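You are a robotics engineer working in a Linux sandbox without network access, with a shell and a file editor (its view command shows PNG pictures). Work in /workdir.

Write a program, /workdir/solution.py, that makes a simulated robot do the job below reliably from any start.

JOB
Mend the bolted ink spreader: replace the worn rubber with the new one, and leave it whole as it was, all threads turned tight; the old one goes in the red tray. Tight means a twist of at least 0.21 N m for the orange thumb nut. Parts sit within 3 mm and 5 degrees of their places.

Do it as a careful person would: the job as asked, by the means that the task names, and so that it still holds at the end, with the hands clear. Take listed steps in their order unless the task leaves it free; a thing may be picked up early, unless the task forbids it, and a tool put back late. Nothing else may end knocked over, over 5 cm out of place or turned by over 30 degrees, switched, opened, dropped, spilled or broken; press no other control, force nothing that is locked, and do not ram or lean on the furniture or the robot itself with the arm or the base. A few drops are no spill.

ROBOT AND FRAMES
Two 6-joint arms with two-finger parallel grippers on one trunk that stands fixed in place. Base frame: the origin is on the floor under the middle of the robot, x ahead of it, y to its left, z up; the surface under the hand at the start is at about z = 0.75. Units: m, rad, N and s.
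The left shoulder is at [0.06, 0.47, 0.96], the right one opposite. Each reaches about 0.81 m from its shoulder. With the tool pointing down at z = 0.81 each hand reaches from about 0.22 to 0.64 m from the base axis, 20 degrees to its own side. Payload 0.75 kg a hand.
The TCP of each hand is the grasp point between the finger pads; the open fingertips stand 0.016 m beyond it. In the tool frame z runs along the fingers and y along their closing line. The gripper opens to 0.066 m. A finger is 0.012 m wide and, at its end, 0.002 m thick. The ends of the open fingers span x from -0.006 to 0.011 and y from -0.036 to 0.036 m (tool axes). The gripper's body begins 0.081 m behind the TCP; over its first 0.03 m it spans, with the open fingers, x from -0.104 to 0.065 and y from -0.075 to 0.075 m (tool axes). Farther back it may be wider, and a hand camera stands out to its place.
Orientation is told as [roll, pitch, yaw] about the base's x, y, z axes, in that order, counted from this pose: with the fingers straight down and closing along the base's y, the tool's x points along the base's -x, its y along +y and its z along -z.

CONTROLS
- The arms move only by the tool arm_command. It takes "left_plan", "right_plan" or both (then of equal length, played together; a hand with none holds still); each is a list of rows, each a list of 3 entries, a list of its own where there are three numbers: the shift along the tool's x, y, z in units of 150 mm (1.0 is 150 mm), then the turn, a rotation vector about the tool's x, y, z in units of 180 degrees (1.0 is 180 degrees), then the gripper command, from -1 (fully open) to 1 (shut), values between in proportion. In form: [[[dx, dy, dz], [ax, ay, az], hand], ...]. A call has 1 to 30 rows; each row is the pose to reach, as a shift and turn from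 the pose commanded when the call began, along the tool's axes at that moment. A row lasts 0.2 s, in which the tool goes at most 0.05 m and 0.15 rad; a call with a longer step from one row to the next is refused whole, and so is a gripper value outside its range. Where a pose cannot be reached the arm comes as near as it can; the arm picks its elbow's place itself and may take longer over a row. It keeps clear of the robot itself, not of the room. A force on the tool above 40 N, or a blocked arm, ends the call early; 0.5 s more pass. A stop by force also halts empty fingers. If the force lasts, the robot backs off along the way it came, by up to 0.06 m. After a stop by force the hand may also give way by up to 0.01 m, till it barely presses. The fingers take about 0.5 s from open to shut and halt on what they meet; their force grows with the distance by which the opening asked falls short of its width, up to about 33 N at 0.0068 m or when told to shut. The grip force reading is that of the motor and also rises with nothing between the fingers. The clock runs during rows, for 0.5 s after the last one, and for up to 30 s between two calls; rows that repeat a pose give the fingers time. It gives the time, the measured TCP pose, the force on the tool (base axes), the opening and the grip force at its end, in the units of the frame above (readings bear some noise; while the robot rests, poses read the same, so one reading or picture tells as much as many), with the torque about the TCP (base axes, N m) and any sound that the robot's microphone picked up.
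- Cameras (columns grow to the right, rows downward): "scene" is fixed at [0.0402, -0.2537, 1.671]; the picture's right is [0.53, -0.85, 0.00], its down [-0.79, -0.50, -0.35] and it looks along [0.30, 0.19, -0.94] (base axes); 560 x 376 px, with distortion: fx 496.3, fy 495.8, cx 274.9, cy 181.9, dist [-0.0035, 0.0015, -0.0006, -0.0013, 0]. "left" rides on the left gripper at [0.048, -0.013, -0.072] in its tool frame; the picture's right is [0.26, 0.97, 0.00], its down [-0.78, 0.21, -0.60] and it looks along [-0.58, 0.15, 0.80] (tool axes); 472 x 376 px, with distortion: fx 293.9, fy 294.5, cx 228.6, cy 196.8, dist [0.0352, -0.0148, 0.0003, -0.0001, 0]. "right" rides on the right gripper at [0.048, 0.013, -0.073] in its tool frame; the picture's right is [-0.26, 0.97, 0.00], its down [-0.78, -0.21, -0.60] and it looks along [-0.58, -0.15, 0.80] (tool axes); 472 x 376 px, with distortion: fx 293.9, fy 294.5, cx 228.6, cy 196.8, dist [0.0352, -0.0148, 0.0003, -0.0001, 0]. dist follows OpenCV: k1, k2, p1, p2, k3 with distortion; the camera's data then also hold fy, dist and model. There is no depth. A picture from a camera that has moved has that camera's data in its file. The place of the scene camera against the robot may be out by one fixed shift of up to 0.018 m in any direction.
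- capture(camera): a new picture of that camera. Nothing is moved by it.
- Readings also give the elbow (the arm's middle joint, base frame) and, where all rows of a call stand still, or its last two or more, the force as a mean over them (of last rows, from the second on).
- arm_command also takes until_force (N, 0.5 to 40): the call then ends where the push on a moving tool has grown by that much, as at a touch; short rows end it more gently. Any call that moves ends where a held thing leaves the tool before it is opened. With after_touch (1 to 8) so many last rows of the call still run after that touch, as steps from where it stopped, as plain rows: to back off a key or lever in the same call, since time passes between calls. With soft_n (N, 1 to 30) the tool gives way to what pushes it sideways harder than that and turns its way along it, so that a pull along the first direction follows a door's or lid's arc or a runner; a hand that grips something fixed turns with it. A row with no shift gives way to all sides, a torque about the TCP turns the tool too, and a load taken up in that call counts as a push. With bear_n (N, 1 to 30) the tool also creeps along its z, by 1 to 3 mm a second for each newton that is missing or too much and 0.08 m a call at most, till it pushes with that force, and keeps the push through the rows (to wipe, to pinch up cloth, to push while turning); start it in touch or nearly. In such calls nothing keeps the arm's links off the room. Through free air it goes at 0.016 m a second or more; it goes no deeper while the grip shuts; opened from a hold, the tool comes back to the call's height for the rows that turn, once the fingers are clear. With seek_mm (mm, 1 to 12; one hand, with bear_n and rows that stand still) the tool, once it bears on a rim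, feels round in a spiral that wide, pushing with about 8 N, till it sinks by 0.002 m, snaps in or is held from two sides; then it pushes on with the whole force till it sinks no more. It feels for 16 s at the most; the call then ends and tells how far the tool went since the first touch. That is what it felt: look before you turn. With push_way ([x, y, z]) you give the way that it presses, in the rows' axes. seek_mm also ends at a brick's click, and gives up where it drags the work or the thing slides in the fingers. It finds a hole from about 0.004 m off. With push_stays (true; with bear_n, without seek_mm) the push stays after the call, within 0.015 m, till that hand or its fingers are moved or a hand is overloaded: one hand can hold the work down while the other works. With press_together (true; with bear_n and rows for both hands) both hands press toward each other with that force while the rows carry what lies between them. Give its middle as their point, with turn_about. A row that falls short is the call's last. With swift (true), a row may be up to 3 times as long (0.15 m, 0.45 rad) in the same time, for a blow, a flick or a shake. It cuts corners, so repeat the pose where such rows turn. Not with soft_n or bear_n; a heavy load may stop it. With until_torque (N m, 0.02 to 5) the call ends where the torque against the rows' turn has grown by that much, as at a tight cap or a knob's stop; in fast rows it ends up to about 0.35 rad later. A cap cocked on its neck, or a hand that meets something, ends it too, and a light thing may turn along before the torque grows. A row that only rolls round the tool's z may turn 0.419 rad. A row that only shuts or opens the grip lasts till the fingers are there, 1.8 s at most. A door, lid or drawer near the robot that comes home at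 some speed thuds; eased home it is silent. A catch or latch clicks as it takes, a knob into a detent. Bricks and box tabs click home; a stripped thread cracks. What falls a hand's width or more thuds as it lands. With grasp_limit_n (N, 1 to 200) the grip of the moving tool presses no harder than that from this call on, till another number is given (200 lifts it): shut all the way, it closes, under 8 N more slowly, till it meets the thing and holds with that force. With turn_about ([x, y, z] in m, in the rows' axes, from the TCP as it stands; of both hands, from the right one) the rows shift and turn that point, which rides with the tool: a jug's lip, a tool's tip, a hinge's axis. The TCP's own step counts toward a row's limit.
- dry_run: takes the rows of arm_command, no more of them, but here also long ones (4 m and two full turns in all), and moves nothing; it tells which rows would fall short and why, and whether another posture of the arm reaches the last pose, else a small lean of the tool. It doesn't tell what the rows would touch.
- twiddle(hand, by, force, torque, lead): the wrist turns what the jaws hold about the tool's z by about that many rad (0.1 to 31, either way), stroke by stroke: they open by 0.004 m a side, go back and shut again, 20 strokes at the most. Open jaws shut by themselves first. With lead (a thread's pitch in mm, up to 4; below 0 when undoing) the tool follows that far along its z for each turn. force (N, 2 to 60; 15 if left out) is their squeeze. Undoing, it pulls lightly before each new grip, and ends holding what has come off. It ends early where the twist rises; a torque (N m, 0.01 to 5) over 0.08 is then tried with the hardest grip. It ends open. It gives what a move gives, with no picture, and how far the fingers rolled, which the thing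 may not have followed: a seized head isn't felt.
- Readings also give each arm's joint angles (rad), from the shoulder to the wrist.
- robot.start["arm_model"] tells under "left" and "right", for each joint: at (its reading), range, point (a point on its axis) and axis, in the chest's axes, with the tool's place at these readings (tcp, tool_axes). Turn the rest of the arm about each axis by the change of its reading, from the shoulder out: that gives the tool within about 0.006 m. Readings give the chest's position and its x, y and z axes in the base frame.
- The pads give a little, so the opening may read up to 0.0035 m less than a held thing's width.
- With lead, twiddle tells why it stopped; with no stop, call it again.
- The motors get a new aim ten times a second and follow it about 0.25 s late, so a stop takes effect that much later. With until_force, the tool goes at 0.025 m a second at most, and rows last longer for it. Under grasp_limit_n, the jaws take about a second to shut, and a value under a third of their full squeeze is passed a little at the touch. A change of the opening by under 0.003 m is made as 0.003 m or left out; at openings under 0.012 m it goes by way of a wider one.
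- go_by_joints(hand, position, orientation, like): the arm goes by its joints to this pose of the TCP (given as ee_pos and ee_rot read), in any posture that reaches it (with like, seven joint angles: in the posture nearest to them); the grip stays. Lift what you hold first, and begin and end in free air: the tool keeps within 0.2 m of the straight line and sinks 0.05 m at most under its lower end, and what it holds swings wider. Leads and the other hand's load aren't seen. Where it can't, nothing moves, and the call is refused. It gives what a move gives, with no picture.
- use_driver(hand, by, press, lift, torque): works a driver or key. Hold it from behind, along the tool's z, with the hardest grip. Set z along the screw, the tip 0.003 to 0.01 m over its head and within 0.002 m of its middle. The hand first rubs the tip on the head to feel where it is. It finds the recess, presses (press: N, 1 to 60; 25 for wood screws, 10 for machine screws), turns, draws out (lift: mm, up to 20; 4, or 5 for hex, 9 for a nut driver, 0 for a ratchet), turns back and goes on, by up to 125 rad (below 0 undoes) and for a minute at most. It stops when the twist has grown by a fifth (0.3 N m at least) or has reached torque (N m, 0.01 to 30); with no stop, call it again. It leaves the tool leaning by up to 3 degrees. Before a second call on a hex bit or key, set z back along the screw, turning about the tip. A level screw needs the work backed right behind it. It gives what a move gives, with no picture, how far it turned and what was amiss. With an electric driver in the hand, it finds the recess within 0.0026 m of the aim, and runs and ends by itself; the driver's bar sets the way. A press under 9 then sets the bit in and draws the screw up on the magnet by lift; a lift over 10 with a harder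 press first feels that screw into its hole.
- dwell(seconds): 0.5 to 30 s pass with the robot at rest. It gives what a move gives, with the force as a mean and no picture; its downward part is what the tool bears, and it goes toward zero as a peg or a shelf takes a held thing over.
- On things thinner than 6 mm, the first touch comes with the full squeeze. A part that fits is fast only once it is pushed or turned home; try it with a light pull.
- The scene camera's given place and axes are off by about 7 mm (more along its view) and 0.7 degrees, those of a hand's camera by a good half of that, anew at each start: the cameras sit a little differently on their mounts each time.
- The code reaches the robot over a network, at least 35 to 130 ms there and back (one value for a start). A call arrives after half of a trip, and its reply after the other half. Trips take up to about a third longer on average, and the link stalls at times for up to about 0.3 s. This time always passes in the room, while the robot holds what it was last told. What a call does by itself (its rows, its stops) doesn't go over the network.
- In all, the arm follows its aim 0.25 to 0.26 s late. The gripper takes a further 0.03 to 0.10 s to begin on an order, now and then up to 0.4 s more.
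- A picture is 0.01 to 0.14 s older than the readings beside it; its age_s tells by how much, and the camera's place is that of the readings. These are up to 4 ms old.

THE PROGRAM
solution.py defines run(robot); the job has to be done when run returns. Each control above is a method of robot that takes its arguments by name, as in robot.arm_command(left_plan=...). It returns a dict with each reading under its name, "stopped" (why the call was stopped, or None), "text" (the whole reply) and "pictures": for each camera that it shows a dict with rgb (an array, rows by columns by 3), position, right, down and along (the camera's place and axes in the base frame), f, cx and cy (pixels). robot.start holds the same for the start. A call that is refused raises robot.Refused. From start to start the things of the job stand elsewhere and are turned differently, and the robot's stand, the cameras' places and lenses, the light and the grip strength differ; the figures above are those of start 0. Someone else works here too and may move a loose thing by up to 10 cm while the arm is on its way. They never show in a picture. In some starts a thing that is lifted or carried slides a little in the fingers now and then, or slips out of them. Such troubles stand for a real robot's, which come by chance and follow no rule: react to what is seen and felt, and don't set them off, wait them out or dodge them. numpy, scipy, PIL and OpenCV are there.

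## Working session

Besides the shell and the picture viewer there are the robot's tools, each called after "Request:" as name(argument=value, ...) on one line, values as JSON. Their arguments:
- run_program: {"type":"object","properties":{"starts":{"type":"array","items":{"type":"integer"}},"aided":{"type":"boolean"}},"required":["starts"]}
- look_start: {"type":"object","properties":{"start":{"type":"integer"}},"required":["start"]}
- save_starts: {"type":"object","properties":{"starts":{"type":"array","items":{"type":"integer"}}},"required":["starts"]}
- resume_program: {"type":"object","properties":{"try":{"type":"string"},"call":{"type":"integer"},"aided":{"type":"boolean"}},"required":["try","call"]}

Start 0 reads:
clock: 0.0
left_ee_pos: [0.3498, 0.0374, 0.9763]
left_ee_rot: [0.015, 0.01, -0.005]
left_contact_force: [0.1, 0.4, -0.6]
left_torque: [0.02, -0.04, 0.01]
left_grip_width: 0.0659
left_grip_force: 0.1
left_joint angles: [0.981, 0.628, 0.0, 0.913, 0.002, 1.618, 0.976]
left_elbow: [0.185, 0.283, 1.1679]
right_ee_pos: [0.405, -0.2755, 1.0061]
right_ee_rot: [-0.007, 0.014, 0.003]
right_contact_force: [-0.1, -1.0, -0.1]
right_torque: [-0.03, 0.02, -0.02]
right_grip_width: 0.0659
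right_grip_force: 0.1
right_joint angles: [0.513, 0.145, 0.0, 1.569, 0.002, 1.445, 0.508]
right_elbow: [0.1492, -0.42, 1.248]
chest position: [-0.0002, -0.0001, 0.9598]
chest axes: [[1.0, -0.0002, 0.0], [0.0002, 1.0, 0.0], [0.0, 0.0, 1.0]]
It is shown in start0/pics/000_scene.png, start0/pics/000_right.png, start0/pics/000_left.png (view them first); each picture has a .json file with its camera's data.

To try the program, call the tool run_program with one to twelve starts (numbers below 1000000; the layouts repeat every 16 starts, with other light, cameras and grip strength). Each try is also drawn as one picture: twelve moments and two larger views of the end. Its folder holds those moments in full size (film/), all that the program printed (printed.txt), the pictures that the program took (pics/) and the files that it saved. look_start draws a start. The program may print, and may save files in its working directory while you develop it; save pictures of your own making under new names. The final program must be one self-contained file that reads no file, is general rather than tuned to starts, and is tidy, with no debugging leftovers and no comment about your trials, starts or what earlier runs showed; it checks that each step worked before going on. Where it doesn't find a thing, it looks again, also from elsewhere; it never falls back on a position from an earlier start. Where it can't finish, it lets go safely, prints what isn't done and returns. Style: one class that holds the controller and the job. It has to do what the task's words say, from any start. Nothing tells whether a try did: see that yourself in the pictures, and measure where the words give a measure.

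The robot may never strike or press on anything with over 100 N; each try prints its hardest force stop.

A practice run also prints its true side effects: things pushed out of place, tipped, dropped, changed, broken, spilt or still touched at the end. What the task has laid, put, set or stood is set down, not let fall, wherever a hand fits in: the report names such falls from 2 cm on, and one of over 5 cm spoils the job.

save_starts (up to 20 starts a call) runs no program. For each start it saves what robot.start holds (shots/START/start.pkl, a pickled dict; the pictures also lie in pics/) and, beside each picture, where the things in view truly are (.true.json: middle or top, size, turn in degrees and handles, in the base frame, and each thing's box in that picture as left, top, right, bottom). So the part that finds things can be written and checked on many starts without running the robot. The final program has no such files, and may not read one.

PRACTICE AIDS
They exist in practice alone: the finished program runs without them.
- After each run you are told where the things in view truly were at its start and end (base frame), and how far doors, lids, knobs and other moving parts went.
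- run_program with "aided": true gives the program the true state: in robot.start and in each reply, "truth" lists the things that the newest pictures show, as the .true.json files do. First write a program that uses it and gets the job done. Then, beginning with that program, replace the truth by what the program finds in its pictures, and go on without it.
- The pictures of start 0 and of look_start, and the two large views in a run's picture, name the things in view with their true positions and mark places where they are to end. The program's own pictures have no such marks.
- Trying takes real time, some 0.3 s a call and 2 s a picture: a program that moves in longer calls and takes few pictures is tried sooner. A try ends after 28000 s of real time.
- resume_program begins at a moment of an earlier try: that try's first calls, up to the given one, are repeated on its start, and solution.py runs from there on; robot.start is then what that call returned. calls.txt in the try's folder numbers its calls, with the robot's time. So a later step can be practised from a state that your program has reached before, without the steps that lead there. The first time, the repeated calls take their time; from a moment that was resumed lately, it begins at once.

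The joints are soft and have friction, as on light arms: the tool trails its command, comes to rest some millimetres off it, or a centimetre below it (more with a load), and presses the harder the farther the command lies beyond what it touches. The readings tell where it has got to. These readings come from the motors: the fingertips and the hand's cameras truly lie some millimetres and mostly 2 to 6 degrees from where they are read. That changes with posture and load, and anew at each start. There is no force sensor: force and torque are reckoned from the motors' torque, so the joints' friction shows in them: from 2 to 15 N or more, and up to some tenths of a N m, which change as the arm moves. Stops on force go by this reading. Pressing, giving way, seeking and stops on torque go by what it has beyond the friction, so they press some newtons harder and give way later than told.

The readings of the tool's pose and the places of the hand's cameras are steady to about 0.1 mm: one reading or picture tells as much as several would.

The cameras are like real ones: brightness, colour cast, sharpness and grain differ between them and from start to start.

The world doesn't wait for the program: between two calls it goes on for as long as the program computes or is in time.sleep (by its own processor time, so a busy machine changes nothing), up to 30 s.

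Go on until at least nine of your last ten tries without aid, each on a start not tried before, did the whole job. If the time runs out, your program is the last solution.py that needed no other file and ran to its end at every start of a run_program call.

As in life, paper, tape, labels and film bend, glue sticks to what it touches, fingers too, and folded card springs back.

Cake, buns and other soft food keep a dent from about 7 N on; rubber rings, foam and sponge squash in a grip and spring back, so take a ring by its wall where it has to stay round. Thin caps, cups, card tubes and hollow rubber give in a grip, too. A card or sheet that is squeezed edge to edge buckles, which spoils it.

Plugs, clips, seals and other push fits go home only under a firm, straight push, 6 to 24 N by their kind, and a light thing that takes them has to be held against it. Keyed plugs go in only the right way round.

```bash
cd /workdir; ls -laR . | head -60; cat start0/pics/*.json; nproc; free -g; python3 -V; pip list 2>/dev/null
```

```text
.:
total 16
drwxr-xr-x  4 agent agent 4096 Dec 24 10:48 .
drwxr-xr-x 22 root  root  4096 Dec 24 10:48 ..
drwxr-xr-x  2 agent agent 4096 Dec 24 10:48 pics
drwxr-xr-x  3 agent agent 4096 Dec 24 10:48 start0

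./pics:
total 8
drwxr-xr-x 2 agent agent 4096 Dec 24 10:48 .
drwxr-xr-x 4 agent agent 4096 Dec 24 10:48 ..

./start0:
total 12
drwxr-xr-x 3 agent agent 4096 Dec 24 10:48 .
drwxr-xr-x 4 agent agent 4096 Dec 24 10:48 ..
drwxr-xr-x 2 agent agent 4096 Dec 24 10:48 pics

./start0/pics:
total 876
drwxr-xr-x 2 agent agent   4096 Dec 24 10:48 .
drwxr-xr-x 3 agent agent   4096 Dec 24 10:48 ..
-rw-r--r-- 1 agent agent    276 Jan  1  1970 000_left.json
-rw-r--r-- 1 agent agent 285444 Jan  1  1970 000_left.png
-rw-r--r-- 1 agent agent    279 Jan  1  1970 000_right.json
-rw-r--r-- 1 agent agent 274290 Jan  1  1970 000_right.png
-rw-r--r-- 1 agent agent    276 Jan  1  1970 000_scene.json
-rw-r--r-- 1 agent agent 315033 Jan  1  1970 000_scene.png
{"position": [0.3027, 0.0238, 1.0491], "right": [-0.2509, 0.9678, 0.0189], "down": [0.7838, 0.1916, 0.5907], "along": [0.5682, 0.163, -0.8066], "f": 293.9, "cx": 228.6, "cy": 196.8, "fy": 294.5, "dist": [0.0352, -0.0148, 0.0003, -0.0001, 0], "model": "radial", "age_s": 0.037}{"position": [0.3574, -0.2629, 1.0797], "right": [0.2528, 0.9674, -0.0098], "down": [0.7855, -0.1993, 0.586], "along": [0.5649, -0.1559, -0.8103], "f": 293.9, "cx": 228.6, "cy": 196.8, "fy": 294.5, "dist": [0.0352, -0.0148, 0.0003, -0.0001, 0], "model": "radial", "age_s": 0.038}{"position": [0.0402, -0.2537, 1.671], "right": [0.5324, -0.8465, 0.0], "down": [-0.792, -0.4981, -0.3531], "along": [0.2989, 0.188, -0.9356], "f": 496.3, "cx": 274.9, "cy": 181.9, "fy": 495.8, "dist": [-0.0035, 0.0015, -0.0006, -0.0013, 0], "model": "radial", "age_s": 0.032}2
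               total        used        free      shared  buff/cache   available
Mem:               3           0           3           0           0           3
Swap:              0           0           0
Python 3.13.15
```

View /workdir/start0/pics/000_scene.png

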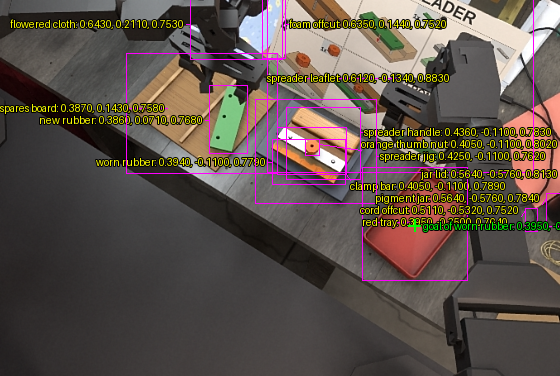

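View /workdir/start0/pics/000_right.png

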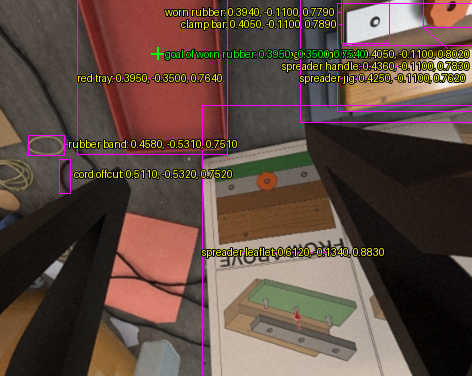

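View /workdir/start0/pics/000_left.png

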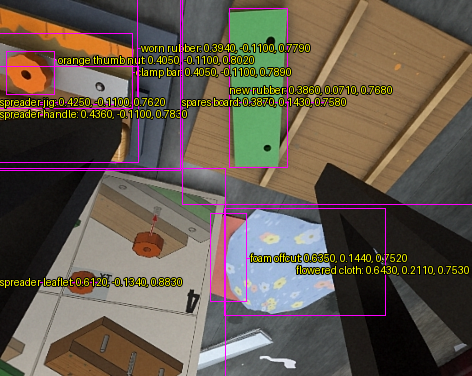

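Request:
save_starts(starts=[0,1,2,3,4,5,6,7,8,9,10,11,12,13,14,15])

```text
shots/0: start.pkl, pics/000_scene.true.json, pics/000_right.true.json, pics/000_left.true.json
shots/1: start.pkl, pics/000_scene.true.json, pics/000_right.true.json, pics/000_left.true.json
shots/2: start.pkl, pics/000_scene.true.json, pics/000_right.true.json, pics/000_left.true.json
shots/3: start.pkl, pics/000_scene.true.json, pics/000_right.true.json, pics/000_left.true.json
shots/4: start.pkl, pics/000_scene.true.json, pics/000_right.true.json, pics/000_left.true.json
shots/5: start.pkl, pics/000_scene.true.json, pics/000_right.true.json, pics/000_left.true.json
shots/6: start.pkl, pics/000_scene.true.json, pics/000_right.true.json, pics/000_left.true.json
shots/7: start.pkl, pics/000_scene.true.json, pics/000_right.true.json, pics/000_left.true.json
shots/8: start.pkl, pics/000_scene.true.json, pics/000_right.true.json, pics/000_left.true.json
shots/9: start.pkl, pics/000_scene.true.json, pics/000_right.true.json, pics/000_left.true.json
shots/10: start.pkl, pics/000_scene.true.json, pics/000_right.true.json, pics/000_left.true.json
shots/11: start.pkl, pics/000_scene.true.json, pics/000_right.true.json, pics/000_left.true.json
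shots/12: start.pkl, pics/000_scene.true.json, pics/000_right.true.json, pics/000_left.true.json
shots/13: start.pkl, pics/000_scene.true.json, pics/000_right.true.json, pics/000_left.true.json
shots/14: start.pkl, pics/000_scene.true.json, pics/000_right.true.json, pics/000_left.true.json
shots/15: start.pkl, pics/000_scene.true.json, pics/000_right.true.json, pics/000_left.true.json
```

```bash
cd /workdir; ls -R shots | head -40; python3 -c "
import numpy, scipy, cv2, PIL; print(numpy.__version__, scipy.__version__, cv2.__version__, PIL.__version__)
try:
  import matplotlib; print(matplotlib.__version__)
except Exception as e: print(e)
"; which gcc g++ cc
```

```text
shots:
0
1
10
11
12
13
14
15
2
3
4
5
6
7
8
9

shots/0:
pics
start.pkl

shots/0/pics:
000_left.json
000_left.png
000_left.true.json
000_right.json
000_right.png
000_right.true.json
000_scene.json
000_scene.png
000_scene.true.json

shots/1:
pics
start.pkl

shots/1/pics:
000_left.json
000_left.png
2.3.5 1.16.1 4.12.0 12.3.0
No module named 'matplotlib'which: no gcc in (/usr/local/sbin:/usr/local/bin:/usr/sbin:/usr/bin:/sbin:/bin)
which: no g++ in (/usr/local/sbin:/usr/local/bin:/usr/sbin:/usr/bin:/sbin:/bin)
which: no cc in (/usr/local/sbin:/usr/local/bin:/usr/sbin:/usr/bin:/sbin:/bin)
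```

```bash
cd /workdir; python3 -c "
import pickle, json, numpy as np
d=pickle.load(open('shots/0/start.pkl','rb'))
for k,v in d.items():
    if k=='pictures':
        for c,p in v.items(): print(c,{kk:(vv if kk!='rgb' else vv.shape) for kk,vv in p.items()})
    else: print(k,':',v)
"; cat shots/0/pics/000_scene.true.json
```

```text
stopped : None
text : clock: 0.0
left_ee_pos: [0.3498, 0.0374, 0.9763]
left_ee_rot: [0.015, 0.01, -0.005]
left_contact_force: [0.1, 0.4, -0.6]
left_torque: [0.02, -0.04, 0.01]
left_grip_width: 0.0659
left_grip_force: 0.1
left_joint angles: [0.981, 0.628, 0.0, 0.913, 0.002, 1.618, 0.976]
left_elbow: [0.185, 0.283, 1.1679]
right_ee_pos: [0.405, -0.2755, 1.0061]
right_ee_rot: [-0.007, 0.014, 0.003]
right_contact_force: [-0.1, -1.0, -0.1]
right_torque: [-0.03, 0.02, -0.02]
right_grip_width: 0.0659
right_grip_force: 0.1
right_joint angles: [0.513, 0.145, 0.0, 1.569, 0.002, 1.445, 0.508]
right_elbow: [0.1492, -0.42, 1.248]
chest position: [-0.0002, -0.0001, 0.9598]
chest axes: [[1.0, -0.0002, 0.0], [0.0002, 1.0, 0.0], [0.0, 0.0, 1.0]]
clock : 0.0
left_ee_pos : [0.3498, 0.0374, 0.9763]
left_ee_rot : [0.015, 0.01, -0.005]
left_contact_force : [0.1, 0.4, -0.6]
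left_torque : [0.02, -0.04, 0.01]
left_grip_width : 0.0659
left_grip_force : 0.1
left_joint angles : [0.981, 0.628, 0.0, 0.913, 0.002, 1.618, 0.976]
left_elbow : [0.185, 0.283, 1.1679]
right_ee_pos : [0.405, -0.2755, 1.0061]
right_ee_rot : [-0.007, 0.014, 0.003]
right_contact_force : [-0.1, -1.0, -0.1]
right_torque : [-0.03, 0.02, -0.02]
right_grip_width : 0.0659
right_grip_force : 0.1
right_joint angles : [0.513, 0.145, 0.0, 1.569, 0.002, 1.445, 0.508]
right_elbow : [0.1492, -0.42, 1.248]
chest position : [-0.0002, -0.0001, 0.9598]
chest axes : [[1.0, -0.0002, 0.0], [0.0002, 1.0, 0.0], [0.0, 0.0, 1.0]]
scene {'position': array([ 0.0402, -0.2537,  1.671 ]), 'right': array([ 0.5324, -0.8465,  0.    ]), 'down': array([-0.792 , -0.4981, -0.3531]), 'along': array([ 0.2989,  0.188 , -0.9356]), 'f': 496.3, 'cx': 274.9, 'cy': 181.9, 'fy': 495.8, 'dist': array([-0.0035,  0.0015, -0.0006, -0.0013,  0.    ]), 'model': 'radial', 'age_s': 0.032, 'rgb': (376, 560, 3)}
right {'position': array([ 0.3574, -0.2629,  1.0797]), 'right': array([ 0.2528,  0.9674, -0.0098]), 'down': array([ 0.7855, -0.1993,  0.586 ]), 'along': array([ 0.5649, -0.1559, -0.8103]), 'f': 293.9, 'cx': 228.6, 'cy': 196.8, 'fy': 294.5, 'dist': array([ 0.0352, -0.0148,  0.0003, -0.0001,  0.    ]), 'model': 'radial', 'age_s': 0.038, 'rgb': (376, 472, 3)}
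left {'position': array([0.3027, 0.0238, 1.0491]), 'right': array([-0.2509,  0.9678,  0.0189]), 'down': array([0.7838, 0.1916, 0.5907]), 'along': array([ 0.5682,  0.163 , -0.8066]), 'f': 293.9, 'cx': 228.6, 'cy': 196.8, 'fy': 294.5, 'dist': array([ 0.0352, -0.0148,  0.0003, -0.0001,  0.    ]), 'model': 'radial', 'age_s': 0.037, 'rgb': (376, 472, 3)}
arm_model : {'left': {'at': [0.98035, 0.62902, 0.0, 0.91351, 0.00105, 1.61844, 0.97477], 'range': [[-3.05433, 3.05433], [-1.81514, 1.22173], [0.0, 0.0], [0.03491, 3.10669], [-3.05433, 3.05433], [-1.8326, 2.19911], [-3.05433, 3.05433]], 'point': [[0.06, 0.47, -0.048], [0.06, 0.47, 0.0], [0.06, 0.47, 0.0], [0.1851, 0.2834, 0.2075], [0.2964, 0.1173, 0.2132], [0.352, 0.0342, 0.216], [0.3508, 0.0359, 0.1113]], 'axis': [[0.0, 0.0, -1.0], [0.8307, 0.5567, 0.0], [0.0, 0.0, 0.0], [0.8307, 0.5567, 0.0], [-0.5564, 0.8304, -0.0282], [0.8308, 0.5566, -0.001], [0.0116, -0.0156, 0.9998]], 'slides': [False, False, False, False, False, False, False], 'tcp': [0.3498, 0.0373, 0.0163], 'tool_axes': [[-0.9999, 0.0048, 0.0109], [0.005, 0.9999, 0.0155], [-0.0108, 0.0156, -0.9998]]}, 'right': {'at': [0.5126, 0.14451, 0.0, 1.56835, 0.00175, 1.44513, 0.50824], 'range': [[-3.05433, 3.05433], [-1.81514, 1.22173], [0.0, 0.0], [0.03491, 3.10669], [-3.05433, 3.05433], [-1.8326, 2.19911], [-3.05433, 3.05433]], 'point': [[0.06, -0.47, -0.0481], [0.06, -0.47, 0.0], [0.06, -0.47, 0.0], [0.149, -0.4199, 0.2883], [0.3215, -0.3228, 0.26], [0.4078, -0.2742, 0.2459], [0.4062, -0.2749, 0.1411]], 'axis': [[0.0, 0.0, 1.0], [-0.4905, 0.8714, 0.0], [0.0, 0.0, 0.0], [-0.4905, 0.8714, 0.0], [0.8627, 0.4856, -0.1415], [-0.4903, 0.8716, 0.0017], [-0.015, -0.0065, -0.9999]], 'slides': [False, False, False, False, False, False, False], 'tcp': [0.4049, -0.2755, 0.0461], 'tool_axes':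 [[-0.9999, -0.0033, 0.0142], [-0.0034, 1.0, -0.0064], [-0.0142, -0.0065, -0.9999]]}}
{"time_s": 0.0, "things": [{"name": "new rubber", "centre": [0.386, 0.071, 0.768], "size": [0.14, 0.046, 0.009], "yaw": 19.0, "tilt": 5, "foot_top_z": [0.759, 0.777], "box": [209, 85, 247, 153]}, {"name": "clamp bar", "centre": [0.405, -0.11, 0.789], "size": [0.14, 0.024, 0.01], "yaw": -90.0, "tilt": 0, "foot_top_z": [0.784, 0.794], "box": [277, 127, 346, 174]}, {"name": "orange thumb nut", "centre": [0.405, -0.11, 0.802], "size": [0.028, 0.028, 0.016], "yaw": -90.0, "tilt": 0, "foot_top_z": [0.794, 0.81], "box": [305, 139, 319, 155]}, {"name": "worn rubber", "centre": [0.394, -0.11, 0.779], "size": [0.14, 0.046, 0.009], "yaw": -90.0, "tilt": 0, "foot_top_z": [0.775, 0.784], "box": [272, 139, 345, 184]}, {"name": "red tray", "top": [0.395, -0.35, 0.754], "size": [0.112, 0.182], "yaw": -100.0}, {"name": "spares board", "centre": [0.387, 0.143, 0.758], "size": [0.24, 0.2, 0.017], "yaw": -95.0, "tilt": 0, "foot_top_z": [0.75, 0.767], "box": [126, 53, 277, 173]}, {"name": "red tray", "centre": [0.395, -0.35, 0.764], "size": [0.12, 0.19, 0.028], "yaw": -100.0, "tilt": 0, "foot_top_z": [0.75, 0.778], "box": [362, 167, 467, 280]}, {"name": "spreader handle", "centre": [0.436, -0.11, 0.783], "size": [0.14, 0.09, 0.041], "yaw": -90.0, "tilt": 0, "foot_top_z": [0.763, 0.804], "box": [286, 107, 360, 179]}, {"name": "spreader jig", "centre": [0.425, -0.11, 0.762], "size": [0.2, 0.14, 0.025], "yaw": -90.0, "tilt": 0, "foot_top_z": [0.75, 0.775], "box": [255, 99, 376, 203]}, {"name": "spreader leaflet", "centre": [0.612, -0.134, 0.883], "size": [0.42, 0.193, 0.265], "yaw": -90.0, "tilt": 0, "foot_top_z": [0.75, 1.015], "box": [267, -14, 533, 172]}, {"name": "rubber band", "centre": [0.458, -0.531, 0.751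], "size": [0.046, 0.025, 0.002], "yaw": -90.0, "tilt": 0, "foot_top_z": [0.75, 0.752]}, {"name": "cord offcut", "centre": [0.511, -0.532, 0.752], "corners": [[0.542, -0.527, 0.752], [0.484, -0.514, 0.752], [0.488, -0.524, 0.752], [0.536, -0.536, 0.752]], "top_z": 0.752, "box": [525, 208, 537, 231]}, {"name": "foam offcut", "centre": [0.635, 0.144, 0.752], "corners": [[0.726, 0.184, 0.752], [0.558, 0.225, 0.752], [0.545, 0.082, 0.752], [0.709, 0.087, 0.752]], "top_z": 0.752, "own_corners": [[0.558, 0.225, 0.752], [0.545, 0.082, 0.752], [0.709, 0.087, 0.752], [0.726, 0.184, 0.752]], "lies_open": 1.0, "box": [262, -9, 285, 58]}, {"name": "jar lid", "centre": [0.564, -0.576, 0.813], "size": [0.057, 0.057, 0.016], "yaw": -90.0, "tilt": 0, "foot_top_z": [0.805, 0.821], "box": [560, 191, 566, 213]}, {"name": "flowered cloth", "centre": [0.643, 0.211, 0.753], "corners": [[0.715, 0.272, 0.752], [0.535, 0.325, 0.753], [0.525, 0.122, 0.751], [0.699, 0.139, 0.755]], "top_z": 0.757, "own_corners": [[0.535, 0.325, 0.753], [0.525, 0.122, 0.751], [0.739, 0.18, 0.756], [0.715, 0.272, 0.752]], "lies_open": 1.0, "box": [190, -14, 282, 59]}, {"name": "pigment jar", "centre": [0.564, -0.576, 0.784], "size": [0.056, 0.056, 0.068], "yaw": -90.0, "tilt": 0, "foot_top_z": [0.75, 0.818], "box": [546, 193, 566, 226]}]}
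```

```bash
cd /workdir; mkdir -p v; python3 -c "
import pickle, cv2, numpy as np
for g in range(4):
    ims=[pickle.load(open(f'shots/{i}/start.pkl','rb'))['pictures']['scene']['rgb'] for i in range(4*g,4*g+4)]
    ims=[cv2.resize(np.array(i),(840,564),interpolation=cv2.INTER_CUBIC) for i in ims]
    cv2.imwrite(f'v/sc{g}.png',np.vstack([np.hstack(ims[:2]),np.hstack(ims[2:])])[...,::-1])
"
```

```text
(no output)
```

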